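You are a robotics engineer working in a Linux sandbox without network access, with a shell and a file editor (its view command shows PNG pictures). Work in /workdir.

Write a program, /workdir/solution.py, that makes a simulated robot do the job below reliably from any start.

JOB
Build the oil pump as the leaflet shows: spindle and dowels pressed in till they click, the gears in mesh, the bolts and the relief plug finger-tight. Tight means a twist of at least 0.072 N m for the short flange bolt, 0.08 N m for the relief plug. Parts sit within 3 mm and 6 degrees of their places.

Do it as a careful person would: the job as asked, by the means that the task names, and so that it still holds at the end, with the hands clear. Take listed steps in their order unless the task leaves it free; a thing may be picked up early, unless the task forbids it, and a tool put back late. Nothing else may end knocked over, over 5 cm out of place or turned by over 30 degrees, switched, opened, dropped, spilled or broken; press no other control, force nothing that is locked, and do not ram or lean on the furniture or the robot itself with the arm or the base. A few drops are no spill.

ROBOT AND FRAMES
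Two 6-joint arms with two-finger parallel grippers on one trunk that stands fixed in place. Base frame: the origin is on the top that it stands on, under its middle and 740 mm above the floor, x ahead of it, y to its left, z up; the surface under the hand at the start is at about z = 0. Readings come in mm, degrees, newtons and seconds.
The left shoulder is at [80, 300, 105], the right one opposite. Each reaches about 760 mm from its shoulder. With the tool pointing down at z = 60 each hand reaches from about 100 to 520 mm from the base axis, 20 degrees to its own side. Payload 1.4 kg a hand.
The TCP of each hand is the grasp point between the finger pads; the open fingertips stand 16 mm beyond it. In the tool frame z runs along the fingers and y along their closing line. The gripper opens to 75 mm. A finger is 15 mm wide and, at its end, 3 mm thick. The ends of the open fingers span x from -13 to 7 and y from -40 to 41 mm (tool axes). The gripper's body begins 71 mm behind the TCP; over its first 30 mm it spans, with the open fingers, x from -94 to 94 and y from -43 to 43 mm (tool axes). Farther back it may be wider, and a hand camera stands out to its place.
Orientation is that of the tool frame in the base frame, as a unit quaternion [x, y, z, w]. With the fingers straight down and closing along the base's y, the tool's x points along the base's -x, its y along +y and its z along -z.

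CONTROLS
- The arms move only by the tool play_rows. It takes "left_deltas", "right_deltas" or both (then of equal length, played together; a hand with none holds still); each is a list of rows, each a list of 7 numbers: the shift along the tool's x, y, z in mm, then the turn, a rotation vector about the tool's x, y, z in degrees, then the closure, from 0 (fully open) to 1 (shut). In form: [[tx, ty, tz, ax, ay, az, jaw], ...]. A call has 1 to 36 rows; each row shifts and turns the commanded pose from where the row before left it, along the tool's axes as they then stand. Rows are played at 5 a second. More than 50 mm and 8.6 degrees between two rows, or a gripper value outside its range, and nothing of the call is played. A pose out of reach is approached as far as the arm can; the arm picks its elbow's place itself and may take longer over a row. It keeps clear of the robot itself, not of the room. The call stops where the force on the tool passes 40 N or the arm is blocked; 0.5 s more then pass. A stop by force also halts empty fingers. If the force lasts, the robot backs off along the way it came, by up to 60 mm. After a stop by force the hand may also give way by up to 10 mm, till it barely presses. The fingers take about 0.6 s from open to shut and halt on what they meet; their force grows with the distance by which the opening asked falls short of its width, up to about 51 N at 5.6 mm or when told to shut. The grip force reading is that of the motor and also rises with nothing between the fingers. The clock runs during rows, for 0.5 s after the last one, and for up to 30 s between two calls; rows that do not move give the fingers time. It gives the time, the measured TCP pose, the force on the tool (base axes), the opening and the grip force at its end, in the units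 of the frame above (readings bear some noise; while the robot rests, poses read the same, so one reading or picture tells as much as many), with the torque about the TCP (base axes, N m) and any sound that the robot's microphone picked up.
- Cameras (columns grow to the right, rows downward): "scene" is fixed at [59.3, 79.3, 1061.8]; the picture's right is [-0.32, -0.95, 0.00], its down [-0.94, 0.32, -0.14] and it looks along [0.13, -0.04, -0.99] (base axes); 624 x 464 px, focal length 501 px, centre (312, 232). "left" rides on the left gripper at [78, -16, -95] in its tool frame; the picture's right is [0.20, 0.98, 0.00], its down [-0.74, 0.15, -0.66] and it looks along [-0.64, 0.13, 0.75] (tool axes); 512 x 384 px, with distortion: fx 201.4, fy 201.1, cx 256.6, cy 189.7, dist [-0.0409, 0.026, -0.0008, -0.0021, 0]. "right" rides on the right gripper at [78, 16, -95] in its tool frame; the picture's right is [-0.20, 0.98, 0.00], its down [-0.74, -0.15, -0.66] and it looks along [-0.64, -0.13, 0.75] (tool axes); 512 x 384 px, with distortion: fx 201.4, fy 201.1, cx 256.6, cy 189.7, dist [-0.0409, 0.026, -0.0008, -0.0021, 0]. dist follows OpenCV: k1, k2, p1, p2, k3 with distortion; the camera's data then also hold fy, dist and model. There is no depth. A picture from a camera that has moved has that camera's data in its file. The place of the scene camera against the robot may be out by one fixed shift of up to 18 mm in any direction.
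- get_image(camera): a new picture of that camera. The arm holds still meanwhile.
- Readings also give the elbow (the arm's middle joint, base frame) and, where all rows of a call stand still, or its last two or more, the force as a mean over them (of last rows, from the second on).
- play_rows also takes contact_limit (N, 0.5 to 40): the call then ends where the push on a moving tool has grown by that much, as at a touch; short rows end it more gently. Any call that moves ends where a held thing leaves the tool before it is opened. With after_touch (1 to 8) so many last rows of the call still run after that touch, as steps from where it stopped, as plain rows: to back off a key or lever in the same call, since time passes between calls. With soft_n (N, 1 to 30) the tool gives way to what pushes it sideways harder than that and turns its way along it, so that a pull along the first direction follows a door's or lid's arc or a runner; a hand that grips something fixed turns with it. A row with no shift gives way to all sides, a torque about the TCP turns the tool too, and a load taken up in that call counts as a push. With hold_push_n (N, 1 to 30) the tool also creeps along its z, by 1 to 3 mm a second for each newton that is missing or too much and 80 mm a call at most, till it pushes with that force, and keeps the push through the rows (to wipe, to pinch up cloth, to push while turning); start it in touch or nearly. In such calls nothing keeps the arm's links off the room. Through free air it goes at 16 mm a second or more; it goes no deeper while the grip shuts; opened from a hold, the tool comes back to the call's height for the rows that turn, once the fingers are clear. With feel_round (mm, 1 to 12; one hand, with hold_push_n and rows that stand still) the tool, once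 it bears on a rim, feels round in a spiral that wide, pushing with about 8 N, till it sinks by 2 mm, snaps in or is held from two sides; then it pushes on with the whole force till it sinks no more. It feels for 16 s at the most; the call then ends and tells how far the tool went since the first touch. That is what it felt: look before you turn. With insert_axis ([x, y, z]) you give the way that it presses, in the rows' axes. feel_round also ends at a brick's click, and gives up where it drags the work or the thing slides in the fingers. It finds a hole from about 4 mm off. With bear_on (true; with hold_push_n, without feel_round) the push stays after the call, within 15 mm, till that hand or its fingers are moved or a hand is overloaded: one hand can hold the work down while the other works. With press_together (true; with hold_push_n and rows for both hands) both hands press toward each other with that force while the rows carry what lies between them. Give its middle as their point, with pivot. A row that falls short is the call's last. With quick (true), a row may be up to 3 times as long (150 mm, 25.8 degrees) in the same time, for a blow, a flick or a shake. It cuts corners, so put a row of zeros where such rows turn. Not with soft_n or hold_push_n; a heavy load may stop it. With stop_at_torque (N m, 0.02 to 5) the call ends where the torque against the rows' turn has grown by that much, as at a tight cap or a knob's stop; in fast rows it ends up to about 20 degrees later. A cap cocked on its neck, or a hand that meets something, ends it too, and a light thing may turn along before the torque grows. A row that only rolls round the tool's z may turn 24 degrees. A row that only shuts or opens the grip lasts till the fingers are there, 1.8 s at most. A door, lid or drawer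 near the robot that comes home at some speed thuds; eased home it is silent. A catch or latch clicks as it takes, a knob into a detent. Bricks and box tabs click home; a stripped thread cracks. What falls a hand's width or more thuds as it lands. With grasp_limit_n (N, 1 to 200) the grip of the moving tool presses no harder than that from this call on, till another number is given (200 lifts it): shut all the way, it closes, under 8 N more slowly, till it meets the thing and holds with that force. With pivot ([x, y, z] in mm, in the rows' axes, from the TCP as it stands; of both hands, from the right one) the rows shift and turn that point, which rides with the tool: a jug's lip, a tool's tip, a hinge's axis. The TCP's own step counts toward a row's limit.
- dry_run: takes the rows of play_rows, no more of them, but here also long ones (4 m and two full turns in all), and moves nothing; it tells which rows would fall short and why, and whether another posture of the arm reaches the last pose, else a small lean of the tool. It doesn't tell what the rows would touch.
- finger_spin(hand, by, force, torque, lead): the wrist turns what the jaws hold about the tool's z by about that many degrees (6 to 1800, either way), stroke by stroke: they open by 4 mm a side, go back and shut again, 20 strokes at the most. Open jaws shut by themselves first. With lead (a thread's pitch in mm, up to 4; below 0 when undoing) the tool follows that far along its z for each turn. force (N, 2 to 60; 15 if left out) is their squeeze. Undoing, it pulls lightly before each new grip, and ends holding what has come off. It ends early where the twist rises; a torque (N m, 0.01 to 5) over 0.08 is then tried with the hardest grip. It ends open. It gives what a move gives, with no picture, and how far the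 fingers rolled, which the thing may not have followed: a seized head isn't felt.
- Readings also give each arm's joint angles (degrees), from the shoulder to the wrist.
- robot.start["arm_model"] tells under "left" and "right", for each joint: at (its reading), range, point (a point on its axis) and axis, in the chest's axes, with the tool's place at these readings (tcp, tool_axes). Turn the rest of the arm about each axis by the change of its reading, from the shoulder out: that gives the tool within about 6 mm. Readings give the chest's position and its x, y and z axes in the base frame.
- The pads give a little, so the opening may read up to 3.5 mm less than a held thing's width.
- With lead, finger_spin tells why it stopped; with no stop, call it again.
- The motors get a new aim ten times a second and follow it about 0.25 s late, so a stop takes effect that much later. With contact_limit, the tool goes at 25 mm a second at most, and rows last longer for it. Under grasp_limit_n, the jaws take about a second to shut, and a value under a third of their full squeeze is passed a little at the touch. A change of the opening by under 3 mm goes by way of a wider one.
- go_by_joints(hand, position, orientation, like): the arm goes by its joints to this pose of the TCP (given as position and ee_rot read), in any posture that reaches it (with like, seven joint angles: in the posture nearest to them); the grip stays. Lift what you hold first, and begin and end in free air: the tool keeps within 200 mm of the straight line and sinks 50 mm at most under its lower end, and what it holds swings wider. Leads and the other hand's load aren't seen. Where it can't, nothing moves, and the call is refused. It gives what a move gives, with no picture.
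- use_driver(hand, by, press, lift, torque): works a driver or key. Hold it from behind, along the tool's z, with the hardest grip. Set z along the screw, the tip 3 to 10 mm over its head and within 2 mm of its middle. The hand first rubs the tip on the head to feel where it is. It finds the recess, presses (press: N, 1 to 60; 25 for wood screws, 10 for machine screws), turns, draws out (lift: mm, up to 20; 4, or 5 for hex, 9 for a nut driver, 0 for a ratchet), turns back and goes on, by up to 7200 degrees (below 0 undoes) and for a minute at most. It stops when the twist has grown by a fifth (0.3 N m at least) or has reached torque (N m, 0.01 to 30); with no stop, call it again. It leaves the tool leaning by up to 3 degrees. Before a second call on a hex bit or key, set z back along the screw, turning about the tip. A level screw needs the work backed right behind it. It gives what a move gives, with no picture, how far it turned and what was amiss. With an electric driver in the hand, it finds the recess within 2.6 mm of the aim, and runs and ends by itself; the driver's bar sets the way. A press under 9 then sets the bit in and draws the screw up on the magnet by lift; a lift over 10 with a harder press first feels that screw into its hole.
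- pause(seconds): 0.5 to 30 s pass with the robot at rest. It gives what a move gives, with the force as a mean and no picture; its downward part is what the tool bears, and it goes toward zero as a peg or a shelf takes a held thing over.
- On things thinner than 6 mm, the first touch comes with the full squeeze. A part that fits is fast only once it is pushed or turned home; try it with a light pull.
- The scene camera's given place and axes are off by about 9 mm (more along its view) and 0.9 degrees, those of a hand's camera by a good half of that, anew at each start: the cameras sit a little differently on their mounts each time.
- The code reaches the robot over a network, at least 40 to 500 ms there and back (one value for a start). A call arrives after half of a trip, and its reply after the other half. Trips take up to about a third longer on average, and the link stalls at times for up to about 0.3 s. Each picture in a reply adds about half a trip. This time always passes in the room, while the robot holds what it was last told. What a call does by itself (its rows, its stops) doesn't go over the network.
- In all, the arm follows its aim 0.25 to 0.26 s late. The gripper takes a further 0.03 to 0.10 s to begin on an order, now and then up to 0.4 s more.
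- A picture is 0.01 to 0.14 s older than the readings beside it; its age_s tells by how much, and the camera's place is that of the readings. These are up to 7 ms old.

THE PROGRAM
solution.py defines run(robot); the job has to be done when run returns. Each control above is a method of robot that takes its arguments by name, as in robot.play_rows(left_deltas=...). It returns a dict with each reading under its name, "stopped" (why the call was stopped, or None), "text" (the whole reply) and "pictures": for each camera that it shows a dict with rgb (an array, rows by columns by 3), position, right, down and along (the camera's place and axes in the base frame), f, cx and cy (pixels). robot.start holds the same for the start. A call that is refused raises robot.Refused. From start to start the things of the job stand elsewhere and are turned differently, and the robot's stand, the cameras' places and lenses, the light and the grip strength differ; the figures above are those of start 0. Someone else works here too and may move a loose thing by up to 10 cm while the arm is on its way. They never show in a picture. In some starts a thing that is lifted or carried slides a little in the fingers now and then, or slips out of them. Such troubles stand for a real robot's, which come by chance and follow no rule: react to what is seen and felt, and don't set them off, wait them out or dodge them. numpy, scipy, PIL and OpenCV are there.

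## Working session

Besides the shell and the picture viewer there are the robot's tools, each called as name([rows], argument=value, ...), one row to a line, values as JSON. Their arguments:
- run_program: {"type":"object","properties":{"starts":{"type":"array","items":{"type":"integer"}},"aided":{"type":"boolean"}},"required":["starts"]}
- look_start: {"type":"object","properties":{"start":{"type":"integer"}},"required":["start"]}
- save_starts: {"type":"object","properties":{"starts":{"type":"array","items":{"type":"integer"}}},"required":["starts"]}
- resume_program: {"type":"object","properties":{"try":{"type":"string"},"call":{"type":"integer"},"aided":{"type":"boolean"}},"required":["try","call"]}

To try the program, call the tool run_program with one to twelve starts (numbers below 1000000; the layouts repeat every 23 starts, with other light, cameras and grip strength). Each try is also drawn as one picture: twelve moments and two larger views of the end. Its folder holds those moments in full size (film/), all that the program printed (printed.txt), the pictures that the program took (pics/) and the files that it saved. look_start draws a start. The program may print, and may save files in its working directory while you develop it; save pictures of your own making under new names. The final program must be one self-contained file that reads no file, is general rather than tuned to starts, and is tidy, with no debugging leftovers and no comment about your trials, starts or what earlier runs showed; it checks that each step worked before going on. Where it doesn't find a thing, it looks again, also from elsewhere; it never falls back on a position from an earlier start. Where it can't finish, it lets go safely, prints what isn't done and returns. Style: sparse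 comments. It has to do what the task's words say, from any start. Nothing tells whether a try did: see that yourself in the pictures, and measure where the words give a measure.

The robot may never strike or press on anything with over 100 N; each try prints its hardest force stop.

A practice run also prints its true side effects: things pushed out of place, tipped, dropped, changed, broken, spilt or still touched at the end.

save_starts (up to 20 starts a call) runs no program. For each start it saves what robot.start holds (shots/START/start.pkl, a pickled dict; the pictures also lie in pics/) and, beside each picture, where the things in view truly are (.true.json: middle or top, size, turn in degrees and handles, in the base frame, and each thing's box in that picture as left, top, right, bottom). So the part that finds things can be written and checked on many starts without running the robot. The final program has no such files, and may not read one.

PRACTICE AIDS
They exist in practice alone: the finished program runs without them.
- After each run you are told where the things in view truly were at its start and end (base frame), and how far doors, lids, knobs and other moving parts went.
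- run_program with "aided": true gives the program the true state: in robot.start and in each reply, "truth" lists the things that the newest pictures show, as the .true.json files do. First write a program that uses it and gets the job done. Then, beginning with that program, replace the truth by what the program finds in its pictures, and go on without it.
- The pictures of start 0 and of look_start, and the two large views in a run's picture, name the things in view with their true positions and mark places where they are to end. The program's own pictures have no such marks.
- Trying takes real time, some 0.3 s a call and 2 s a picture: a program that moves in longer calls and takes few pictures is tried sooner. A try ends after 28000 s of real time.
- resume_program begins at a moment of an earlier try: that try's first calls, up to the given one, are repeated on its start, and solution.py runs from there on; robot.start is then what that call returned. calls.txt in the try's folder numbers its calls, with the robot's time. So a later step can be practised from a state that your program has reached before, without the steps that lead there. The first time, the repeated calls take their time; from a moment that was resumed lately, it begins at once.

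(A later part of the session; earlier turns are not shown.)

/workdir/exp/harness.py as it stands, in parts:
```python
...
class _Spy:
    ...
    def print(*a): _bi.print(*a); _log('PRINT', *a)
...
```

```bash
cd /workdir && cat src/k_*.py; cat exp/harness.py; cat tools/mkh tools/ed.py
```

```text
# ----------------------------------------------------------------- fitting

WIGGLE = np.array([0, 0.7, 1, 0.94, 0.86, 0.77, 0.69, 0.6, 0.51, 0.4, 0.3, 0, 0])


class Descent:
    """Lowers a held part along an upright line; the soft joints limit the force."""

    def __init__(self, arm, pose, height):
        self.arm, self.level, self.foot = arm, shifted(pose, -height * UP), arm.load.hold[:3, 3]

    def at(self, height):
        return shifted(self.level, height * UP)

    def offset(self):
        return apply(self.arm.pose(), self.foot) - apply(self.level, self.foot)

    def height(self):
        return self.offset()[2]

    def wiggle(self, count, spin=0.0):
        """Rubs the part round on what it rests on, the wider the oftener that has been tried."""
        arm, pose, radius = self.arm, self.at(self.height() - 2.5), 3.5 + 0.8 * max(0, count - 1)
        pivot, commands = apply(pose, self.foot), []
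        for k, share in enumerate(WIGGLE):
            move = frame(pivot + share * radius * rot_z(1.9 * k + count)[:, 0], rot_z(share * spin * math.sin(0.9 * k))) @ frame(-pivot)
            commands.append(arm.aim(move @ pose, 1.6))
        arm.play(commands)
        arm.command = shifted(arm.command, 0.6 * np.clip(self.offset(), -2, 2) * [1, 1, 0])

    def slide_in(self, depth, spin):
        height, stalls = self.height() + 2, 0
        for _ in range(30):
            before, height = height, self.height()
            stalls = stalls + 1 if height > before - 1.2 else 0
            if height < depth + min(1.2 * stalls, 3.5) or stalls > 8:
                break
            if stalls:
                self.wiggle(stalls - 1, min(stalls, 6) * spin)
            else:
                self.arm.line(self.at(max(height - 10, depth - 4)), 3.4)
        if height > depth + 3.5:
            raise Trouble("it doesn't go in")

    def press_in(self, entry):
        arm, snaps = self.arm, self.arm.rig.snaps
        arm.line(self.at(entry - 6), 3.4)
        for count in range(6):
            if count or self.height() > entry - 1:
                self.wiggle(count)
            touched = self.height()
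            for force in (4, 8, 12, 16, 20, 24):
                if force > 12 and self.height() > max(entry - 4, touched - 2.5):
                    break
                command = arm.aim(self.at(self.height()), force)
                arm.play(between(arm.command, command, 4) + [command])
                if arm.rig.snaps > snaps:
                    return
        raise Trouble("it doesn't click home")

    def touch_down(self):
        for _ in range(4):
            before = self.height()
            self.arm.line(self.at(before - 7), 2.4)
            if self.height() > before - 1.2:
                return


class Screwing:
    """Turns a bolt or the plug down with the fingers, stroke by stroke."""

    TIGHT, FIRM = 0.15, 0.115  # torque readings, which hold some 0.03 N m of the wrist's own friction

    def __init__(self, arm, step, seating):
        self.arm, self.step, self.handling = arm, step, HANDLING[step.kind]
        self.first = self.yaw = heading(seating.pose) + math.pi
        self.last, self.turned, self.axis = self.first - seating.swing, 0.0, None
        self.thread = (step.depth - step.seat) / PITCH[step.kind] * 2 * math.pi

    def tool(self, yaw):
        foot = self.step.seat + (self.step.depth - self.step.seat) * max(0, 1 - self.turned / self.thread)
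        return hand_down(self.axis + (foot + self.handling.tips) * UP, yaw) @ frame(-TIP)

    def arc(self, end, pace, force=0.0):
        yaws, self.yaw = np.linspace(self.yaw, end, math.ceil(abs(end - self.yaw) / (pace * DEG) - 1e-6) + 1), end
        return [self.arm.aim(self.tool(yaw), force) for yaw in yaws[1:]]

    def take_back(self, yaw):
        self.arm.play([self.arm.aim(self.tool(self.yaw)), self.handling.release] + self.arc(yaw, 22.5), quick=True)
        miss = apply(self.arm.pose(), TIP) - apply(self.tool(yaw), TIP)
        if length(miss) > 2.6:
            self.arm.settle(self.tool(yaw), 1.5)

    def stroke(self, opening, pace, force, **options):
        start = self.yaw
        free = self.arm.play([opening] + self.arc(self.last, pace, force), **options)
        if not free:
            self.yaw += wrap(heading(self.arm.pose()) + math.pi - self.yaw - math.pi / 2) + math.pi / 2
        self.turned += start - self.yaw
        if self.arm.reading("gripper_force") < 5 or self.arm.width() < self.handling.least:
            raise Trouble("the fingers lost its head")
        return free

    def run_down(self):
        light = {BOLT: 10, PLUG: 16}[self.step.kind]
        while self.turned < self.thread + 8 * math.pi:
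            if self.turned + self.yaw - self.last < self.thread - 100 * DEG:
                self.stroke(light if self.turned else 0, 22.5, 1 if self.turned else 3, quick=True)
            elif not self.stroke(light, 6, 1 if self.turned < self.thread else 3, stop_at_torque=0.12):
                return
            self.take_back(self.first)
        raise Trouble("it doesn't get tight")

    def tighten(self):
        """Turns on by small steps and opens the fingers under load. Tells whether it was tight."""
        square = self.first - (self.first - self.yaw) % FLAT
        self.take_back(square if square - self.last > 45 * DEG else self.first)
        self.arm.settle(self.tool(self.yaw))
        self.arm.play([0, self.arm.aim(self.tool(self.yaw), 4)])
        torques, firm = [0.0, 0.0], 0
        while self.yaw > self.last and firm < 6 and np.mean(torques[-2:]) < self.TIGHT and len(torques) < 26:
            self.arm.play(self.arc(self.yaw - (2 if torques[-1] > 0.08 else 3.5) * DEG, 4, 4) * 2)
            torques.append(self.arm.reading("wrist_torque")[2])
            firm = firm + 1 if np.mean(torques[-3:]) > self.FIRM else 0
        self.arm.play([self.arm.aim(self.tool(self.yaw), 0.5)] * 2 + [self.handling.release])
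        return firm >= 6 or np.mean(torques[-2:]) >= self.TIGHT


# ----------------------------------------------------------------- the job

class Job:
    def __init__(self, robot):
        self.rig = Rig(robot)
        self.bench, self.done = self.rig.bench, 0

    def build(self):
        self.rig.get_bearings()
        for step in STEPS[self.done:]:
            arm, seating, body = self.insist(step, self.fit, 8)
            if step.kind in PITCH:
                self.insist(step, functools.partial(self.screw, Screwing(arm, step, seating), body), 5)
            self.done += 1

    def insist(self, step, action, attempts):
        attempt = 0
        for count in range(8 * attempts):
            try:
                if count:
                    self.draw_back()
                return action(step, attempt)
            except Trouble as trouble:
                print(f"{step.kind.name}: {trouble}")
                attempt += not isinstance(trouble, Barred)
            if attempt == attempts:
                break
        raise Trouble(f"gave up on the {step.kind.name}")

    def draw_back(self):
        for arm in self.rig.arms:
            if arm.load is None and arm.opening < arm.width() + 1 < 70 and arm.reading("gripper_force") > 5:
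                arm.let_go(min(75, arm.width() + 14))
            self.rig.rise(arm, 28)

    def choose_grasp(self, step, things):
        planners = [Planner(self.rig, step, thing) for thing in things]
        for way in (Planner.direct_grasp, Planner.relay_grasp):
            if best := cheapest((grasp.cost, grasp, planner) for planner in planners if (grasp := way(planner))):
                return best[1:]
        self.bench.forget(things[0])
        raise Trouble("no hand can take it where it is")

    def pick_up(self, step):
        rig, kind = self.rig, step.kind
        grasp, planner = self.choose_grasp(step, rig.find(kind))
        grasp.arm.opening = planner.opening
        rig.hover(grasp.arm, grasp.pose)
        if self.bench.locate(rig.look(grasp.arm), planner.thing) is None:
            self.bench.forget(planner.thing)
            raise Trouble("it is no longer where it was")
        (_, arm, pose, _), planner = self.choose_grasp(step, [planner.thing])
        arm.opening = planner.opening
        rig.hover(arm, pose)
        arm.settle(pose)
        arm.play([0])
        self.bench.forget(planner.thing)
        if not HANDLING[kind].least < arm.width() < HANDLING[kind].most:
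            arm.let_go(planner.opening)
            raise Trouble("the fingers missed it")
        arm.load = Load(kind, squared(inverse(arm.pose()) @ planner.thing.pose))
        rig.rise(arm)
        return arm

    def set_down(self, arm, step):
        planner = Planner(self.rig, step)
        placing = planner.placing(arm, arm.load.hold)
        if placing is None:
            raise Trouble("there is no place to set it down")
        self.rig.hover(arm, placing.pose)
        meant = placing.pose @ arm.load.hold
        arm.load = self.bench.measure_load(self.rig.look(arm))
        pose = shifted(meant @ inverse(arm.load.hold), 5 * UP)
        arm.settle(shifted(pose, 6 * UP), 2)
        arm.line(pose, 3)
        Descent(arm, pose, 5).touch_down()
        self.bench.put(step.kind, arm.pose() @ arm.load.hold)
        arm.let_go(planner.opening)
        self.rig.rise(arm)

    def fetch(self, step, afresh):
        """Gets the part into a hand that can fit it, and looks at both it and the body."""
        arm = next((arm for arm in self.rig.arms if arm.load), None)
        for _ in range(6):
            if arm and (afresh or not self.bench.all(BODY)):
                arm = self.set_down(arm, step)
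            self.rig.find(BODY)
            arm, afresh, planner = arm or self.pick_up(step), True, Planner(self.rig, step)
            if seating := planner.seating(arm, arm.load.hold):
                self.rig.hover(arm, planner.viewpoint(arm, seating.pose))
                view = self.rig.look(arm)
                self.sight_body(view)
                arm.load = self.bench.measure_load(view)
                if step.kind is DRIVE:
                    self.bench.read_idler(view)
                if seating := Planner(self.rig, step).seating(arm, arm.load.hold):
                    return arm, seating
        raise Trouble("no hand can bring it to its seat")

    def sight_body(self, view):
        pose = self.bench.locate(view, self.bench.body())
        if pose is None:
            raise Trouble("the pump body isn't where it was")
        return pose

    def fit(self, step, attempt):
        arm, seating = self.fetch(step, afresh=attempt % 3 == 0)
        planned = self.bench.body().pose
        self.rig.hover(arm, seating.pose)
        arm.line(shifted(seating.pose, 5 * UP), 12, 2)
        view = self.rig.look(arm)
        body = self.sight_body(view) if self.bench.share_seen(view, self.bench.body()) > 0.3 else planned
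        pose = body @ inverse(planned) @ seating.pose
        if length((pose - seating.pose)[:3, 3]) > 3:
            raise Trouble("the pump body has moved")
        arm.settle(pose, 0.8)
        descent = Descent(arm, pose, step.entry + 4)
        if step.kind in (DOWEL, SPINDLE):
            descent.press_in(step.entry)
        else:
            descent.slide_in(step.depth, {DRIVE: 3.5 * DEG, COVER: 0.8 * DEG}.get(step.kind, 0))
        self.bench.fitted.append((step.kind, frame((*step.place, step.seat))))
        if step.kind in PITCH:
            arm.load = None
        else:
            arm.let_go(HANDLING[step.kind].release)
            self.rig.rise(arm)
            self.confirm(arm, step)
        return arm, seating, body

    def confirm(self, arm, step):
        """Looks whether a part that was let go before it was home has got there."""
        if step.kind in (IDLER, COVER, PLUNGER):
            for bearing in (None, -60 * DEG, 60 * DEG):
                views = [self.rig.look(arm)] if bearing is None else self.rig.view_of(self.bench.body().middle(), bearing)
                if any(self.bench.shows_fitted(view, step.kind) for view in views):
                    return
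            self.bench.fitted.pop()
            raise Trouble("it isn't in its place")

    def screw(self, screwing, body, step, attempt):
        arm = screwing.arm
        if attempt:
            arm.opening, screwing.yaw = screwing.handling.release, screwing.first
            self.rig.hover(arm, screwing.tool(screwing.first))
            body = self.sight_body(self.rig.look(arm))
        screwing.axis = apply(body, (*step.place, 0))
        if attempt:
            arm.settle(screwing.tool(screwing.first))
        screwing.run_down()
        if not screwing.tighten():
            raise Trouble("it isn't tight yet")
        self.rig.rise(arm)

    def finish(self):
        """Sets down what is still held and takes both hands away."""
        for arm in self.rig.arms:
            with contextlib.suppress(Trouble):
                self.draw_back()
                if arm.load:
                    self.set_down(arm, STEPS[self.done])
            with contextlib.suppress(Trouble):
                self.rig.park(arm)


def run(robot):
    job = Job(robot)
    try:
        job.build()
    except Trouble as trouble:
        print(f"Stopped: {trouble}")
    job.finish()
    left = [step.kind.name for step in STEPS[job.done:]]
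    print("Not fitted: " + ", ".join(left) if left else "The pump is built.")


# ================= practice harness (never part of the final program)
import pickle as _pk, io as _io, time as _time, traceback as _tb, builtins as _bi, os as _os, zlib as _zl
np.set_printoptions(precision=2, suppress=True, linewidth=170)
_G = globals()
_KINDS = {k.name: k for k in LARGE + SMALL + (POLE, PLATE)}
class _P(_pk.Pickler):
    def persistent_id(s, o):
        if isinstance(o, Kind): return ('k', o.name)
        if isinstance(o, type) and _G.get(o.__name__) is o and o.__module__ == Job.__module__: return ('c', o.__name__)
        if isinstance(o, (_Spy, View)): return ('n', 0)
class _U(_pk.Unpickler):
    def persistent_load(s, p): return _KINDS[p[1]] if p[0] == 'k' else _G[p[1]] if p[0] == 'c' else None
def _dumps(o):
    f = _io.BytesIO(); _P(f).dump(o); return _zl.compress(f.getvalue(), 1)
def _loads(b): return _U(_io.BytesIO(_zl.decompress(b))).load()
_SHORT = {'oil pump body': 'body', 'pump cover': 'cover', 'idler gear': 'idler', 'drive gear': 'drive', 'relief plunger': 'plunger', 'idler spindle': 'spindle', 'dowel': 'dowel', 'short flange bolt': 'bolt', 'relief plug': 'plug'}
class _Spy:
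    def __init__(s, robot, n):
        s.robot, s.start, s.Refused, s.n, s.seen, s.truth = robot, robot.start, robot.Refused, n, {}, robot.start.get('truth')
        s.note(robot.start)
    def note(s, r):
        out = []
        for t in r.get('truth') or []:
            key = (t['name'], *t['centre'], t.get('yaw'), t.get('tilt'))
            if key not in s.seen:
                s.seen[key] = 1
                out.append('%s(%d,%d z%d..%d y%d t%d)' % (_SHORT.get(t['name'], t['name']), *t['centre'][:2], *t.get('foot_top_z', (0, 0)), t.get('yaw') or 0, t.get('tilt') or 0))
        s.truth = r.get('truth') or s.truth
        return ' '.join(out)
    def __getattr__(s, name):
        def call(**kw):
            r = getattr(s.robot, name)(**kw); s.n += 1
            if name == 'get_image':
                _log('  %d PIC %s' % (s.n, kw['camera']), s.note(r)); s.picture = r
            elif name == 'dry_run':
                if 'every row' not in r['text']: _log('  %d DRY' % s.n, r['text'][:170])
            else:
                k = 'left' if 'left_deltas' in kw else 'right'
                extra = [l for l in r['text'].split('\n') if not l.startswith(('left_', 'right_', 'time', 'chest', 'left joints', 'right joints', 'truth'))]
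                arm = _JOB.rig.arms[k == 'right']; old = _JOB.rig.readings; _JOB.rig.readings = {**old, **r}
                tip, want = apply(arm.pose(), TIP), apply(arm.pose(arm.command), TIP); yaw = heading(arm.pose()) / DEG; _JOB.rig.readings = old
                _log('  %d %.0fs %s%d%s tip %.1f %.1f %.1f y%.0f miss %.1f %.1f %.1f F %.0f %.0f %.0f M%.2f w%.1f/%.0f' % (
                    s.n, r['time_s'], k[0].upper(), len(kw[k + '_deltas']), ''.join(o[0] for o in kw if 'deltas' not in o), *tip, yaw, *(tip - want),
                    *r[k + '_wrist_force'], r[k + '_wrist_torque'][2], r[k + '_gripper_width'], r[k + '_gripper_force']), *(['##', r['stopped'], extra] if extra or r['stopped'] else []), s.note(r))
            return r
        return call
def _log(*a): _bi.print(*a, file=_OUT, flush=True)
def _brief(o):
    if isinstance(o, np.ndarray) and o.shape == (4, 4): return '<%.1f %.1f %.1f y%.1f t%.1f>' % (*o[:3, 3], heading(o) / DEG, math.acos(min(1, abs(o[2, 2]))) / DEG)
    if isinstance(o, Load): return 'hold(%.1f %.1f %.1f s%.1f y%.1f)' % (*o.hold[:3, 3], slant(o.hold) / DEG, heading(o.hold) / DEG)
    if isinstance(o, (Step, Thing)): return o.kind.name + (_brief(o.pose) if isinstance(o, Thing) else '')
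    if isinstance(o, (Kind,)): return o.name
    if isinstance(o, Arm): return o.side
    if isinstance(o, View): return _brief(o.load) if o.load else ''
    if isinstance(o, (tuple, list)): return '[' + ' '.join(map(_brief, o[:6])) + ']'
    if isinstance(o, (float, np.floating)): return '%.2f' % o
    return str(o) if isinstance(o, (int, bool, np.bool_, str, type(None))) else ''
def _trace(c, *names):
    def wrap_(n, o):
        def g(self, *a, **k):
            t, args = _time.process_time(), ' '.join(map(_brief, a))
            if n in ('fit', 'screw', 'set_down', 'pick_up', 'finish', 'confirm'): _log('>', n, args)
            try: r = o(self, *a, **k)
            except Trouble as e:
                _log('!', n, args, 'TROUBLE', e); raise
            if n not in ('fit', 'screw', 'finish', 'confirm'): _log(' .', n, args, '->', _brief(r), '(%.1fs)' % (_time.process_time() - t))
            return r
        return g
    for n in names: setattr(c, n, wrap_(n, getattr(c, n)))
def _state():
    rig = _JOB.rig; old = rig.readings; rig.readings = {k: v for k, v in old.items() if k != 'pictures'}
    b = _dumps(_JOB); rig.readings = old; return b
_run = run
def run(robot):
    global _OUT, _JOB, print
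    _OUT = open('out.txt', 'w'); looks = open('looks.pkl', 'wb')
    def print(*a): _bi.print(*a); _log('PRINT', *a)
    resume = _G.get('RESUME')
    spy = _Spy(robot, int(resume.split('_')[-1]) if resume else 0)
    _trace(Job, 'fit', 'screw', 'set_down', 'pick_up', 'choose_grasp', 'finish', 'confirm')
    _trace(Bench, *[n for n in ('locate', 'measure_load', 'read_idler', 'shows_fitted', 'take_in', 'find_again') if hasattr(Bench, n)])
    _trace(Descent, 'wiggle', 'slide_in', 'press_in'); _trace(Screwing, 'run_down', 'tighten')
    init, insist, look, bearings = Job.__init__, Job.insist, Rig.look, Rig.get_bearings
    def init_(self, r):
        global _JOB
        init(self, r); _JOB = self
        if resume:
            self.__dict__.update(_loads(open(resume, 'rb').read()).__dict__)
            self.rig.robot, self.rig.readings = r, {**self.rig.readings, **r.start}
    def insist_(self, step, action, *a, **k):
        if getattr(action, '__name__', '') == 'g':
            if self.done >= _G.get('UPTO', 99): raise Trouble('practice ends here')
            open('state_%d_%d' % (self.done, spy.n), 'wb').write(_state()); _log('=== STEP', self.done, step.kind.name, 'call', spy.n)
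        return insist(self, step, action, *a, **k)
    def look_(self, arm):
        v = look(self, arm); p = dict(spy.picture['pictures'][arm.side]); p['rgb'] = cv2.imencode('.png', np.asarray(p['rgb'], np.uint8))[1]
        _pk.dump(dict(n=spy.n, side=arm.side, picture=p, truth=spy.picture.get('truth'), state=_state()), looks); looks.flush(); return v
    def bearings_(self):
        if not resume: bearings(self)
        _log('THINGS', ' '.join(_brief(t) for t in self.bench.things), 'MISSING', [k.name for k in SMALL + LARGE if self.bench.missing(k)])
    Job.__init__, Job.insist, Rig.look, Rig.get_bearings = init_, insist_, look_, bearings_
    try: _run(spy)
    except Exception: _log('CRASH', _tb.format_exc()); _bi.print('CRASH', _tb.format_exc()[-300:])
cat /workdir/src/*.py /workdir/exp/harness.py > /workdir/solution.py
for a in "$@"; do echo "$a" >> /workdir/solution.py; done
python3 -c "exec(open('/workdir/solution.py').read())"
import glob
def sub(letter,old,new):
    p=glob.glob('/workdir/src/%s_*.py'%letter)[0] if len(letter)==1 else letter;s=open(p).read();assert s.count(old)==1,(letter,s.count(old),old);open(p,'w').write(s.replace(old,new))
def swap(letter,start,end,new):
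    p=glob.glob('/workdir/src/%s_*.py'%letter)[0] if len(letter)==1 else letter;s=open(p).read();assert s.count(start)==1,(letter,s.count(start),start);i=s.index(start);j=s.index(end,i+1) if end else len(s);open(p,'w').write(s[:i]+new+s[j:])
```

```bash
cd /workdir/tools && cat t5.py; echo ------; cat rp.py; echo ------; cat fa.py; echo -----; cat lk.py; echo -----; cat t4.py; echo ----; cat common.py; cat par; ls ../runs | tail -30
```

```text
from data import *
exec(source())
mode=sys.argv[2] if len(sys.argv)>2 else ''
class Fake:
    class Refused(Exception): pass
    def __init__(s,st):
        s.start=st;s.r={k:v for k,v in st.items() if k!='pictures'};s.t=0
        s.P={k:frame(st[k+'_position'],Rotation.from_quat(st[k+'_ee_rot']).as_matrix()) for k in SIDES};s.w=0;s.gap=(99,)
    def dry_run(s,**kw): assert len(list(kw.values())[0])<=36; return {'text':'','stopped':None}
    def play_rows(s,**kw):
        k='left' if 'left_deltas' in kw else 'right';rows=kw[k+'_deltas'];assert len(rows)<=36
        for r in rows:
            assert length(np.array(r[:3]))<=50 and length(np.array(r[3:6]))<=(25.8 if kw.get('quick') else 8.6) and 0<=r[6]<=1
            s.P[k]=s.P[k]@frame(r[:3],rot(np.array(r[3:6])*DEG));q=solve_joints(k,s.P[k])
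            if q is None or joint_margin(q)<-1.9*DEG: print('  OUT OF REACH',q/DEG if q is not None else None)
        s.t+=0.2*len(rows)+0.8;w=75*(1-rows[-1][6])
        s.r.update({k+'_position':s.P[k][:3,3],k+'_ee_rot':Rotation.from_matrix(s.P[k][:3,:3]).as_quat(),k+'_gripper_width':max(w,s.w),k+'_gripper_force':20*(w<s.w),k+'_wrist_torque':[0,0,.16],'text':'','stopped':None})
        if 'stop_at_torque' in kw: s.r['stopped']='torque grew'
        return dict(s.r)
W={DOWEL:8.4,SPINDLE:10.4,IDLER:36.8,DRIVE:11.2,BOLT:12,PLUNGER:14.4,PLUG:18,COVER:57.6}
Bench.locate=lambda s,v,t:t.pose;Bench.measure_load=lambda s,v:v.load;Bench.read_idler=lambda s,v:True;Bench.shows_fitted=lambda s,v,k:True
Descent.slide_in=lambda s,d,sp:s.arm.line(s.at(d));Descent.press_in=lambda s,e:s.arm.line(s.at(e-11));Descent.touch_down=lambda s:s.arm.line(s.at(0))
def wrapm(c,n,f):
    o=getattr(c,n)
    def g(*a,**k): r=o(*a,**k);f(r,*a);return r
    setattr(c,n,g)
wrapm(Job,'pick_up',lambda r,j,st:out.append('%s%s%d'%(st.kind.name[:3],r.side[0].upper(),round(slant(r.load.hold)/DEG))))
wrapm(Job,'set_down',lambda r,j,a,st:out.append('>(%d,%d)'%tuple(j.bench.things[-1].middle()[:2])))
wrapm(Job,'fit',lambda r,j,st,at:out.append('=%d%s;'%(r[1].cost,'/%d'%round(r[1].swing/DEG) if r[1].swing else '')))
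wrapm(Job,'choose_grasp',lambda r,j,st,th:(setattr(F,'w',W[st.kind]),r[0].cost>12 and out.append('c%d'%r[0].cost)))
for s in eval(sys.argv[1]):
    st,vs=raw_views(s,globals());F=Fake(st);J=Job(F);R=J.rig;B=pickle.load(open(f'/tmp/B2_{s}.pkl','rb'));B.last_seen={};out=[];t0=time.time()
    for th in B.things+B.fixtures: th.kind=[k for k in LARGE+SMALL+(POLE,PLATE) if k.name==th.kind.name][0]
    if s==32: B.things.append(Thing(SPINDLE,frame([120,375,0])))
    rng=np.random.default_rng(s)
    if mode=='lying':
        for th in B.things:
            if th.kind in SMALL and rng.random()<0.5: th.spot.pose=th.kind.resting(th.middle()*[1,1,0],rng.uniform(0,6.3),rng.choice(th.kind.tilts[1:])*DEG);out.append('[%s%d]'%(th.kind.name[:3],round(th.tilt()/DEG)))
    J.bench=R.bench=B
    for a in R.arms: a.model=B.models[a.side];R.last_view[a.side]=[v for v in vs if v.camera==a.side][0]
    def look(a): v=copy.copy(R.last_view[a.side]);v.load=a.load;return v
    R.look=look
    def gb():
        for a in R.arms: out.append('s%d'%len(R.survey(a)))
    R.get_bearings=gb;R.pictures_for=lambda k:[]
    try: J.build()
    except Trouble as e: out.append('FAILED %s'%e)
    J.finish();print(s,'L%d'%(s%23),' '.join(out),'sim %.0f cpu %.0f'%(F.t,time.time()-t0),flush=True)
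------
from common import *
exec(source()+open('/workdir/exp/harness.py').read())
def looks(run):
    f=open(glob.glob(f'/workdir/runs/{run}')[0]+'/looks.pkl','rb')
    while True:
        try: yield pickle.load(f)
        except EOFError: return
def restore(d):
    J=_loads(d['state']);p=dict(d['picture']);p['rgb']=cv2.imdecode(p['rgb'],-1);R=J.rig;arm=R.arms[d['side']=='right']
    R.call=lambda *a,**k:{'pictures':{d['side']:p}}
    v=R.look(arm);v.rgb=p['rgb'];return J,v,arm
def overlay(v,items,z=2):
    im=cv2.resize(np.ascontiguousarray(v.rgb[...,::-1]),None,fx=z,fy=z,interpolation=cv2.INTER_CUBIC)
    m=cv2.resize(v.free,None,fx=z,fy=z);im[cv2.morphologyEx(m,cv2.MORPH_GRADIENT,np.ones((2,2)))>0]=(255,0,255)
    for pts,c in items:
        for x,y in pts: cv2.circle(im,(int((x+.5)*z),int((y+.5)*z)),1,c,-1)
    return im
def sheet(ims,cols,name):
    h=max(i.shape[0] for i in ims);w=max(i.shape[1] for i in ims);rows=-(-len(ims)//cols);o=np.zeros((h*rows,w*cols,3),np.uint8)
    for k,i in enumerate(ims): o[k//cols*h:k//cols*h+i.shape[0],k%cols*w:k%cols*w+i.shape[1]]=i
    cv2.imwrite('/workdir/v/'+name+'.png',o)
------
# find_again events: events(run) yields (job, kind, views, truth list)
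exec(open('/workdir/tools/rp.py').read())
import re
TN={'oil pump body':BODY,'pump cover':COVER,'idler gear':IDLER,'drive gear':DRIVE,'relief plunger':PLUNGER,'idler spindle':SPINDLE,'dowel':DOWEL,'short flange bolt':BOLT,'relief plug':PLUG}
def events(run,limit=99):
    ev=[];cur=[]
    for l in open(f'/workdir/runs/{run}/out.txt'):
        if ' PIC ' in l: cur.append(int(l.split()[0]))
        elif l.startswith(' . find_again'): ev.append((re.search(r'find_again (.*?) \[',l).group(1),cur));cur=[]
        elif l[0] in '!>T' or l.startswith(' .'): cur=[]
    ev=[e for e in ev if 0<len(e[1])<=5][:limit];want={n for e in ev for n in e[1]};D={d['n']:d for d in looks(run) if d['n'] in want}
    for name,ns in ev:
        R=[restore(D[n]) for n in ns];truth={(t['name'],*t['centre']):t for n in ns for t in D[n]['truth'] or []}
        for n,r in zip(ns,R): r[1].n=n
        yield R[-1][0],_KINDS[name],[r[1] for r in R],[t for t in truth.values() if TN.get(t['name']) is _KINDS[name]]
def crop(v,c,items,half=45,z=2.5):
    im=overlay(v,items,z);im=cv2.copyMakeBorder(im,400,400,400,400,cv2.BORDER_CONSTANT);x,y=(np.clip(c,0,(512,384))*z+400).astype(int);h=int(half*z);im=im[y-h:y+h,x-h:x+h].copy();cv2.putText(im,str(v.n),(3,14),0,.5,(0,0,255),1);return im
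if __name__=='__main__':
    ims=[]
    for run in sys.argv[1:]:
        run,lim=run.split(':')
        for J,kind,vs,truth in events(run,int(lim)):
            t0=time.time();J.bench.find_again(kind,vs);f=J.bench.all(kind)
            print(run,[v.n for v in vs],[(t.middle().round(),round(t.tilt()/DEG)) for t in f],[(t['centre'],t['tilt']) for t in truth],'%.0fs'%(time.time()-t0))
            if f: ims+=([crop(v,v.project(f[0].middle()),[(v.project(apply(f[0].pose,kind.corners[::3])),(0,255,255))],z=2) for v in vs]+[np.zeros((9,9,3),np.uint8)]*3)[:3]
    sheet(ims,9,'fa')
-----
# lk.py run cols scale n1 n2 ... : the pictures of those calls, with the known things drawn in
import sys
exec(open('/workdir/tools/rp.py').read())
run,cols,z=sys.argv[1],int(sys.argv[2]),float(sys.argv[3]);want=list(map(int,sys.argv[4:]));ims=[]
for d in looks(run):
    if d['n'] in want:
        J,v,arm=restore(d);items=[]
        for k,p in J.bench.contents():
            c=apply(inverse(v.pose)@p,k.corners if k in SMALL else k.edges.points[::3])
            if (c[:,2]>20).all(): items.append((v.pixels(c)[::(7 if k in SMALL else 1)],(0,255,255)))
        im=overlay(v,items,z);cv2.putText(im,str(d['n']),(5,20),0,.7,(0,0,255),2);ims.append(im)
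    if d['n']>=max(want): break
sheet(ims,cols,'lk')
-----
from data import *
exec(source('h'))
K=kinds(globals())
for s in eval(sys.argv[1]):
    st,vs=raw_views(s,globals());t0=time.time();sv=vs[:16]
    if not os.path.exists(f'/tmp/B0_{s}.pkl'):
        B=Bench({k:ArmModel(k) for k in SIDES})
        for k in SIDES: B.models[k].mount=PREP[s]['mount'][k]
        sc=View('scene',st['pictures']['scene']);B.find_leaflet(sc);B.walls=find_walls(sc);B.take_in(sv)
        pickle.dump(B,open(f'/tmp/B0_{s}.pkl','wb'))
    B=pickle.load(open(f'/tmp/B0_{s}.pkl','rb'));B.mat=None;t1=time.time()
    for th in B.things+B.fixtures: th.kind=[k for k in LARGE+(POLE,PLATE) if k.name==th.kind.name][0]
    found=B.find_small(sv);t2=time.time();pickle.dump(B,open(f'/tmp/B1_{s}.pkl','wb'));n0=len(B.sightings);B.sight_small(sv);t3=time.time()
    pickle.dump(B,open(f'/tmp/B2_{s}.pkl','wb'))
    truth=list(st['truth'])
    for v in sv:
        for t in v.truth:
            if not any(u['name']==t['name'] and length(np.subtract(u['centre'],t['centre']))<4 for u in truth): truth.append(t)
    Gg=gauge(globals(),B,truth);L=[t for t in truth if t['name']=='leaflet'][0];D=inverse(Gg@frame([*L['centre'][:2],0],rot_z(L['yaw']*DEG))@frame([0,-96.5,0]))@B.leaflet
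    errs=[];miss=[]
    for t in truth:
        k=K.get(KIND.get(t['name']))
        if k:
            e=[(length(th.middle()-apply(Gg,t['centre'])),abs(th.tilt()/DEG-t['tilt'])) for th in B.all(k)]
            if e and min(e)[0]<6 and min(e)[1]<10: errs.append(min(e)[0])
            else: miss.append((t['name'],t['centre']))
    print(s,'n',n0,len(B.sightings),'leaf',D[:2,3].round(),'%.1f'%(heading(D)/DEG),'fix',np.ravel([(inverse(Gg)@f.pose)[:2,3] for f in B.fixtures]).round().astype(int),'err %.1f %.1f'%(np.mean(errs),max(errs)),'minq %.2f'%min(q for q,t in found if t in B.things),'rej',len(found)-11,[(round(q,2).item(),t.kind.name,t.middle()[:2].round().tolist()) for q,t in found if q>.2 and min(length(t.middle()-apply(Gg,u['centre'])) for u in truth)>8],'MISS' if miss else '',miss,'t %.0f %.0f %.0f'%(t1-t0,t2-t1,t3-t2),flush=True)
----
import sys,pickle,glob,os,json,time
sys.path.insert(0,'/workdir/tools')
from mont import mont
import numpy as np
np.set_printoptions(precision=2,suppress=True,linewidth=170)
def source(upto='z'):
    return '\n'.join(open(f).read() for f in sorted(glob.glob('/workdir/src/*.py')) if os.path.basename(f)[0]<=upto)
export OMP_NUM_THREADS=1 OPENBLAS_NUM_THREADS=1; cd /workdir/tools
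python $1 "list($2)[::2]" $3 > /tmp/o0 2>&1 & python $1 "list($2)[1::2]" $3 > /tmp/o1 2>&1; wait; cat /tmp/o0 /tmp/o1
020_start37
020_start38
020_start39
020_start40
020_start41
020_start42
020_start43
020_start44
020_start45
021_start0
021_start1
021_start2
021_start6
022_start0
022_start15
022_start6
023_start15
024_start10
024_start11
024_start14
024_start15
024_start16
024_start3
024_start4
024_start5
024_start6
024_start7
024_start8
024_start9
025_start0
```

```bash
cd /workdir && sed -n 1,140p runs/024_start4/out.txt | cut -c1-200 | tail -100; ls runs/024_start4 | head -40
```

```text
  52 99s L36 tip 191.5 144.3 99.2 y57 miss 77.6 33.3 23.2 F 0 -1 2 M0.06 w30.2/0 
  53 102s L10 tip 113.9 110.3 75.5 y-8 miss 0.1 -0.7 -0.5 F -0 -0 1 M0.00 w30.2/0 
  55 PIC left 
 . locate  dowel<113.8 111.0 0.0 y6.7 t0.0> -> <114.9 110.4 0.0 y6.0 t0.0> (0.1s)
 . choose_grasp dowel [dowel<114.9 110.4 0.0 y6.0 t0.0>] -> [[10.23 left <116.9 110.1 31.0 y-9.0 t0.0> <-2.0 0.0 31.0 y-15.0 t0.0>] ] (0.4s)
  57 104s L3 tip 114.8 109.8 75.5 y-9 miss -0.1 -0.6 -0.5 F -1 -0 1 M-0.01 w30.2/0 
  59 107s L13 tip 116.2 111.0 14.0 y-9 miss 1.3 0.6 -1.0 F -0 0 -0 M-0.04 w30.2/0 
  60 110s L9 tip 114.5 110.3 15.3 y-9 miss -0.4 -0.1 0.3 F 1 0 1 M-0.03 w30.2/0 
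  61 111s L1 tip 114.5 110.5 15.3 y-9 miss -0.4 0.1 0.3 F -0 0 -0 M-0.03 w8.6/55 dowel(117,107 z0..23 y-70 t2)
  62 113s L8 tip 114.9 112.1 89.9 y-9 miss 0.4 1.5 -1.5 F 0 0 -1 M0.01 w8.6/55 dowel(117,108 z75..98 y-70 t2)
 . pick_up dowel -> left (1.8s)
  64 121s L31 tip 230.8 -125.3 92.9 y-131 miss -1.0 0.6 1.5 F -0 -0 -1 M-0.02 w8.4/55 dowel(227,-132 z75..98 y168 t1)
  66 PIC left 
 . locate hold(-1.6 0.0 31.3 s0.0 y-15.2) pump body<297.4 -144.8 0.0 y-95.9 t0.0> -> <301.1 -142.2 -0.0 y-95.4 t0.0> (0.2s)
 . measure_load hold(-1.6 0.0 31.3 s0.0 y-15.2) -> hold(-0.8 0.1 31.8 s1.0 y-15.2) (0.1s)
  68 124s L4 tip 303.9 -96.9 93.3 y-131 miss -1.5 1.0 1.5 F -1 0 -1 M0.01 w8.4/56 dowel(301,-104 z79..102 y169 t3)
  70 126s L5 tip 305.8 -97.4 60.8 y-131 miss -0.1 -0.1 2.0 F -0 1 0 M-0.02 w8.4/55 dowel(303,-104 z46..70 y169 t2)
  71 PIC left 
 . locate hold(-0.8 0.1 31.8 s1.0 y-15.2) pump body<301.0 -142.3 0.0 y-95.4 t0.0> -> <300.3 -143.1 0.2 y-95.5 t0.0> (0.2s)
  72 129s L9 tip 305.1 -98.1 51.7 y-131 miss -0.1 0.1 -2.3 F 1 -0 0 M0.01 w8.4/55 dowel(303,-104 z37..60 y169 t2)
  73 131s L9 tip 305.4 -98.2 54.5 y-131 miss 0.1 0.0 0.5 F -1 1 -0 M0.01 w8.4/55 dowel(303,-105 z40..64 y169 t2)
  74 133s L4 tip 305.7 -98.5 47.9 y-131 miss 0.5 -0.3 3.9 F 1 -1 2 M0.01 w8.4/55 dowel(303,-105 z33..57 y169 t2)
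  75 134s L4 tip 305.8 -97.0 44.8 y-131 miss 1.3 -2.2 8.3 F -2 1 1 M0.02 w8.4/55 dowel(303,-104 z31..54 y169 t2)
  76 136s L5 tip 305.5 -97.3 41.5 y-131 miss 1.8 -6.2 19.1 F -1 0 6 M0.02 w8.4/55 dowel(303,-104 z28..51 y169 t2)
  77 138s L5 tip 305.5 -97.0 39.6 y-131 miss 2.9 -9.9 31.7 F -1 0 9 M-0.02 w8.4/55 dowel(303,-104 z27..50 y169 t2)
  78 139s L5 tip 305.0 -97.5 34.9 y-131 miss 3.7 -14.6 39.7 F 1 0 13 M-0.02 w8.4/55 ## None ['heard: snap'] dowel(303,-104 z23..46 y169 t2)
 . press_in 34 -> None (0.0s)
  79 140s L2 tip 306.0 -97.1 37.8 y-130 miss 1.0 0.4 2.9 F -0 1 -1 M-0.01 w8.4/55 
  80 141s L1 tip 306.1 -97.2 37.6 y-130 miss 1.2 0.3 2.7 F -0 -0 0 M-0.03 w17.4/0 dowel(303,-104 z23..46 y169 t1)
  81 143s L6 tip 305.6 -96.4 78.2 y-130 miss 0.0 0.8 2.2 F -2 2 -1 M-0.06 w17.4/0 
> confirm left dowel
=== STEP 1 dowel call 81
> fit dowel 0
> pick_up dowel
 . choose_grasp dowel [dowel<212.9 249.3 0.0 y12.5 t0.0>] -> [[44.66 left <215.5 251.7 30.7 y-137.5 t20.0> <-7.1 0.0 30.1 y-148.4 t20.0>] ] (0.8s)
  83 148s L14 tip 230.0 265.4 76.2 y-137 miss 0.7 1.2 0.2 F 1 0 0 M0.00 w29.4/0 
  85 PIC left 
 . locate  dowel<212.9 249.3 0.0 y12.5 t0.0> -> <215.4 249.9 0.0 y10.1 t0.0> (0.1s)
 . choose_grasp dowel [dowel<215.4 249.9 0.0 y10.1 t0.0>] -> [[43.98 left <218.2 252.2 30.7 y-139.9 t20.0> <-7.1 0.0 30.1 y-148.4 t20.0>] ] (0.6s)
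  87 150s L3 tip 232.6 264.6 76.0 y-140 miss 0.2 0.3 -0.0 F -1 0 1 M0.03 w29.4/0 
  89 154s L13 tip 215.7 250.4 15.4 y-140 miss 0.3 0.5 0.4 F -1 -0 -0 M-0.01 w29.4/0 
  90 155s L1 tip 215.7 250.3 15.4 y-140 miss 0.3 0.4 0.4 F -1 -0 -0 M0.01 w8.4/56 dowel(216,247 z0..23 y-72 t0)
  91 157s L8 tip 232.2 263.8 89.3 y-140 miss -0.7 -1.1 -2.2 F 0 -1 -1 M0.01 w8.4/56 dowel(233,260 z74..97 y-72 t0)
 . pick_up dowel -> left (1.6s)
  93 164s L30 tip 262.3 -167.9 93.8 y-5 miss -0.4 2.1 2.4 F -1 1 -0 M0.00 w8.4/55 dowel(260,-173 z78..101 y62 t0)
  95 PIC left 
 . locate hold(-6.9 0.0 30.6 s-20.0 y-148.5) pump body<300.3 -143.1 0.0 y-95.5 t0.0> -> <300.3 -143.9 -0.1 y-95.5 t0.0> (0.1s)
 . measure_load hold(-6.9 0.0 30.6 s-20.0 y-148.5) -> hold(-6.8 -0.0 30.7 s-19.9 y-148.5) (0.1s)
  97 166s L3 tip 281.9 -186.8 94.9 y-5 miss -0.0 0.1 3.4 F -1 2 -0 M0.00 w8.4/55 dowel(278,-192 z79..102 y62 t1)
  99 168s L5 tip 296.0 -188.4 56.9 y-5 miss 0.5 -0.1 -1.6 F 0 -1 -1 M-0.02 w8.4/55 dowel(293,-194 z41..64 y62 t1)
  100 PIC left 
 . locate hold(-6.8 -0.0 30.7 s-19.9 y-148.5) pump body<300.3 -144.0 0.0 y-95.5 t0.0> -> <301.7 -143.6 0.2 y-95.2 t0.0> (0.2s)
  101 171s L9 tip 297.8 -187.1 51.7 y-5 miss 0.6 0.8 -1.9 F -1 -2 0 M0.03 w8.4/55 dowel(295,-192 z36..59 y62 t0)
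  102 174s L9 tip 298.2 -186.8 51.2 y-5 miss 1.0 1.1 -2.4 F -0 -2 1 M0.00 w8.4/54 dowel(296,-191 z35..58 y62 t1)
  103 176s L9 tip 298.1 -189.0 55.6 y-5 miss 0.9 -1.1 2.0 F 0 -1 1 M0.02 w8.4/55 dowel(295,-194 z40..63 y62 t0)
  104 179s L9 tip 297.7 -188.3 53.3 y-5 miss 0.5 -0.4 -0.3 F 1 -6 0 M-0.01 w8.4/55 dowel(295,-193 z37..60 y62 t0)
  105 180s L4 tip 297.4 -188.0 49.1 y-5 miss 0.2 -0.1 5.5 F -1 -2 2 M0.02 w8.4/55 dowel(295,-193 z34..57 y62 t0)
  106 183s L13 tip 297.2 -187.7 47.2 y-5 miss 1.5 -1.3 6.7 F 0 -1 1 M-0.03 w8.4/55 body(297,-168 z0..50 y-96 t0) dowel(295,-193 z32..55 y62 t0) dowel(303,-104 z23..46 y170 t1)
 . wiggle 0 -> None (0.0s)
  107 185s L4 tip 297.0 -187.4 45.9 y-5 miss 3.5 -3.4 13.8 F -0 0 2 M-0.02 w8.4/55 dowel(295,-193 z31..54 y62 t0)
  108 187s L6 tip 296.3 -187.5 42.7 y-5 miss 6.5 -7.8 26.8 F 0 1 4 M0.01 w8.4/55 dowel(295,-193 z29..52 y62 t0)
  109 189s L6 tip 296.1 -187.3 40.2 y-5 miss 10.3 -12.6 42.2 F -1 1 8 M0.00 w8.4/55 dowel(295,-193 z27..51 y62 t1) dowel(304,-104 z23..46 y170 t1)
  110 190s L6 tip 295.9 -187.3 35.3 y-5 miss 14.3 -18.1 54.2 F -2 0 11 M0.03 w8.4/55 ## None ['heard: snap'] dowel(295,-193 z23..46 y62 t1)
 . press_in 34 -> None (0.1s)
  111 192s L3 tip 296.0 -186.4 38.6 y-6 miss 0.1 0.9 3.2 F -2 6 -0 M0.02 w8.4/55 body(296,-167 z0..50 y-97 t0) dowel(293,-192 z23..46 y62 t1) dowel(303,-103 z23..46 y169 t1)
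  112 193s L1 tip 295.7 -187.3 38.9 y-5 miss -0.2 0.0 3.6 F 0 1 0 M0.02 w18.5/0 
  113 195s L7 tip 289.2 -187.1 79.6 y-5 miss 2.1 -0.7 3.6 F -0 1 -0 M-0.02 w18.5/0 
> confirm left dowel
=== STEP 2 spindle call 113
> fit spindle 0
> pick_up spindle
 . choose_grasp spindle [spindle<225.7 -60.3 0.0 y17.3 t0.0>] -> [[9.57 right <227.6 -60.7 45.0 y-12.7 t0.0> <-2.0 0.0 45.0 y-30.0 t0.0>] ] (0.4s)
  115 204s L36 tip 252.9 450.0 167.6 y-67 miss 88.9 -32.8 10.8 F 1 1 1 M-0.02 w18.5/0 
  116 206s L10 tip 164.8 482.5 157.6 y-0 miss 0.8 -0.4 0.8 F 0 2 -0 M0.00 w18.5/0 
  118 214s R36 tip 269.2 -151.5 90.8 y-62 miss 43.5 -91.3 14.8 F -0 -1 -1 M0.02 w31.9/0 
  119 217s R8 tip 225.3 -61.7 75.2 y-13 miss -0.3 -1.5 -0.8 F -1 0 -0 M0.03 w31.9/0 
  121 PIC right 
 . locate  spindle<225.7 -60.3 0.0 y17.3 t0.0> -> <226.5 -60.2 0.0 y19.8 t0.0> (0.1s)
 . choose_grasp spindle [spindle<226.5 -60.2 0.0 y19.8 t0.0>] -> [[9.56 right <228.3 -61.0 45.0 y-25.2 t0.0> <-2.0 0.0 45.0 y-45.0 t0.0>] ] (0.3s)
  123 219s R4 tip 226.5 -62.2 75.9 y-25 miss -0.0 -2.0 -0.1 F -1 0 -1 M0.03 w31.9/0 
  125 222s R12 tip 226.9 -60.8 28.9 y-25 miss 0.4 -0.6 -0.1 F -1 -0 -0 M0.00 w31.9/0 
  126 224s R1 tip 226.9 -60.7 29.0 y-25 miss 0.4 -0.5 -0.0 F -1 0 0 M0.03 w10.5/55 spindle(228,-63 z0..40 y130 t1)
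  127 226s R8 tip 226.3 -63.0 99.6 y-25 miss -0.7 -2.4 -5.3 F -1 -0 -2 M-0.03 w10.5/55 spindle(227,-64 z71..111 y130 t1)
 . pick_up spindle -> right (1.1s)
  129 230s R11 tip 340.2 -192.8 105.5 y-100 miss -0.3 0.6 0.6 F -1 -0 -0 M0.01 w10.5/55 spindle(341,-194 z77..117 y56 t0)
  131 PIC right 
 . locate hold(-2.5 0.0 45.0 s0.1 y-44.9) pump body<301.7 -143.7 0.0 y-95.2 t0.0> -> <297.8 -146.0 0.1 y-96.5 t0.0> (0.2s)
 . measure_load hold(-2.5 0.0 45.0 s0.1 y-44.9) -> hold(-1.9 -0.1 45.0 s1.3 y-44.9) (0.2s)
  133 232s R4 tip 301.8 -133.8 103.0 y-101 miss 2.7 -1.8 -2.0 F 0 -0 -1 M0.02 w10.5/56 spindle(302,-136 z75..115 y54 t1)
  135 234s R7 tip 299.8 -131.4 52.4 y-101 miss 0.4 -0.7 0.4 F -0 0 -0 M0.03 w10.5/55 spindle(300,-134 z24..65 y54 t1)
  136 PIC right 
 . locate hold(-1.9 -0.1 45.0 s1.3 y-44.9) pump body<297.8 -146.1 0.0 y-96.5 t0.0> -> <297.4 -145.0 -0.0 y-96.4 t0.0> (0.1s)
  137 237s R9 tip 299.7 -129.9 45.5 y-101 miss 0.6 -0.3 -1.4 F -0 -0 -0 M0.04 w10.5/55 spindle(300,-132 z18..58 y54 t1)
  138 240s R9 tip 298.5 -129.3 46.9 y-101 miss -0.6 0.4 -0.1 F 0 -1 -1 M-0.02 w10.5/55 spindle(299,-132 z19..59 y54 t1)
  139 241s R4 tip 299.0 -129.2 39.5 y-101 miss -0.0 0.4 2.5 F 1 1 2 M-0.01 w10.5/54 body(295,-167 z0..50 y-96 t0) spindle(299,-132 z12..52 y54 t1)
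  140 242s R3 tip 298.8 -128.8 38.5 y-101 miss 1.2 1.1 6.6 F 0 -0 3 M-0.03 w10.5/55 spindle(299,-132 z11..51 y54 t1)
  141 244s R4 tip 298.6 -128.9 34.9 y-101 miss 2.6 1.4 11.7 F 0 -0 8 M0.03 w10.5/55 spindle(299,-132 z7..48 y54 t1)
  142 246s R4 tip 298.8 -129.3 30.2 y-101 miss 4.5 1.6 17.9 F -1 0 11 M0.02 w10.5/55 ## None ['heard: snap'] spindle(299,-132 z3..43 y54 t2)
 . press_in 14 -> None (0.0s)
  143 246s R2 tip 299.0 -128.9 31.1 y-101 miss 0.1 0.3 0.9 F -1 -2 -1 M-0.02 w10.5/55 
calls.txt
film
film.png
looks.pkl
out.txt
pics
printed.txt
solution.py
state_0_50
state_10_510
state_11_539
state_1_81
state_2_113
state_3_145
state_4_178
state_5_211
state_6_267
state_7_334
state_8_392
state_9_451
```

```bash
cd /workdir && for s in 3 4 5 6 7 8 9 10 11 14 15 16; do echo "== $s: $(grep -h PRINT runs/024_start$s/out.txt | cut -c7-70 | sort | uniq -c | awk '{$1=$1};1' | tr '\n' ';')"; done; python3 - <<'E'
import re,glob,collections
st=collections.defaultdict(list)
for f in sorted(glob.glob('/workdir/runs/024_*/out.txt')):
    k=None;w=0
    for l in open(f):
        if l.startswith('> fit'): k=l[6:].rsplit(' ',1)[0];w=0
        elif l.startswith(' . wiggle'): w+=1
        elif l.startswith((' . slide_in',' . press_in')): st[k].append(str(w))
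        elif l.startswith(('! slide_in','! press_in')): st[k].append('X%d'%w)
for k,v in st.items(): print(k,' '.join(v))
E
```

```text
== 3: 1 The pump is built.;1 bolt: no hand can take it where it is;1 dowel: it is no longer where it was;
== 4: 1 The pump is built.;1 cover: the fingers missed it;
== 5: 1 The pump is built.;1 bolt: the right hand has to come another way;5 spindle: no hand can take it where it is;2 spindle: the left hand has to come another way;2 spindle: the right hand has to come another way;
== 6: 1 Not fitted: plunger, relief plug;1 Stopped: gave up on the plunger;1 bolt: no hand can take it where it is;1 cover: the fingers missed it;9 dowel: the left hand has to come another way;1 plunger: it isn't in its place;7 plunger: the plunger isn't to be seen;
== 7: 1 The pump is built.;3 cover: it doesn't go in;1 drive gear: it is no longer where it was;
== 8: 1 The pump is built.;1 bolt: it is no longer where it was;1 relief plug: it is no longer where it was;
== 9: 1 The pump is built.;1 relief plug: the fingers missed it;1 spindle: the left hand doesn't get to its place;18 spindle: the left hand has to come another way;
== 10: 1 Not fitted: bolt, plunger, relief plug;1 Stopped: gave up on the bolt;1 bolt: it slipped from the fingers;7 bolt: no hand can take it where it is;
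== 11: 1 Not fitted: spindle, idler gear, drive gear, cover, bolt, bolt,;1 Stopped: gave up on the spindle;1 spindle: it slipped from the fingers;2 spindle: no hand can take it where it is;1 spindle: stopped in row 1 (left hand): the held thing left the t;1 spindle: the fingers missed it;3 spindle: the spindle isn't to be seen;
== 14: 1 Not fitted: cover, bolt, bolt, bolt, bolt, plunger, relief plug;1 Stopped: gave up on the cover;8 cover: no hand can take it where it is;
== 15: 1 The pump is built.;1 dowel: the left hand has to come another way;5 relief plug: it doesn't go in;1 spindle: it doesn't click home;
== 16: 1 The pump is built.;
dowel 0 0 0 0 0 0 0 1 0 0 0 0 0 1 0 0 0 0 0 0 0 0 0 0
spindle 0 0 X6 0 0 0 0 0 0 0 0 0
idler gear 0 0 0 0 0 2 0 0 0 0 0
drive gear 1 0 0 0 0 1 0 0 0 0 1
cover 1 0 1 0 0 0 0 X8 X14 X12 0 0 0
bolt 4 0 3 0 7 0 5 0 0 0 0 0 5 0 0 0 0 0 0 0 0 0 0 1 0 0 0 0 0 0 0 1 0 0 0 2 0 0 0
plunger 0 1 0 0 0 0 0 0 0
relief plug X8 X8 X8 X8 X8 7 0 0 0 0 0 0 0
```

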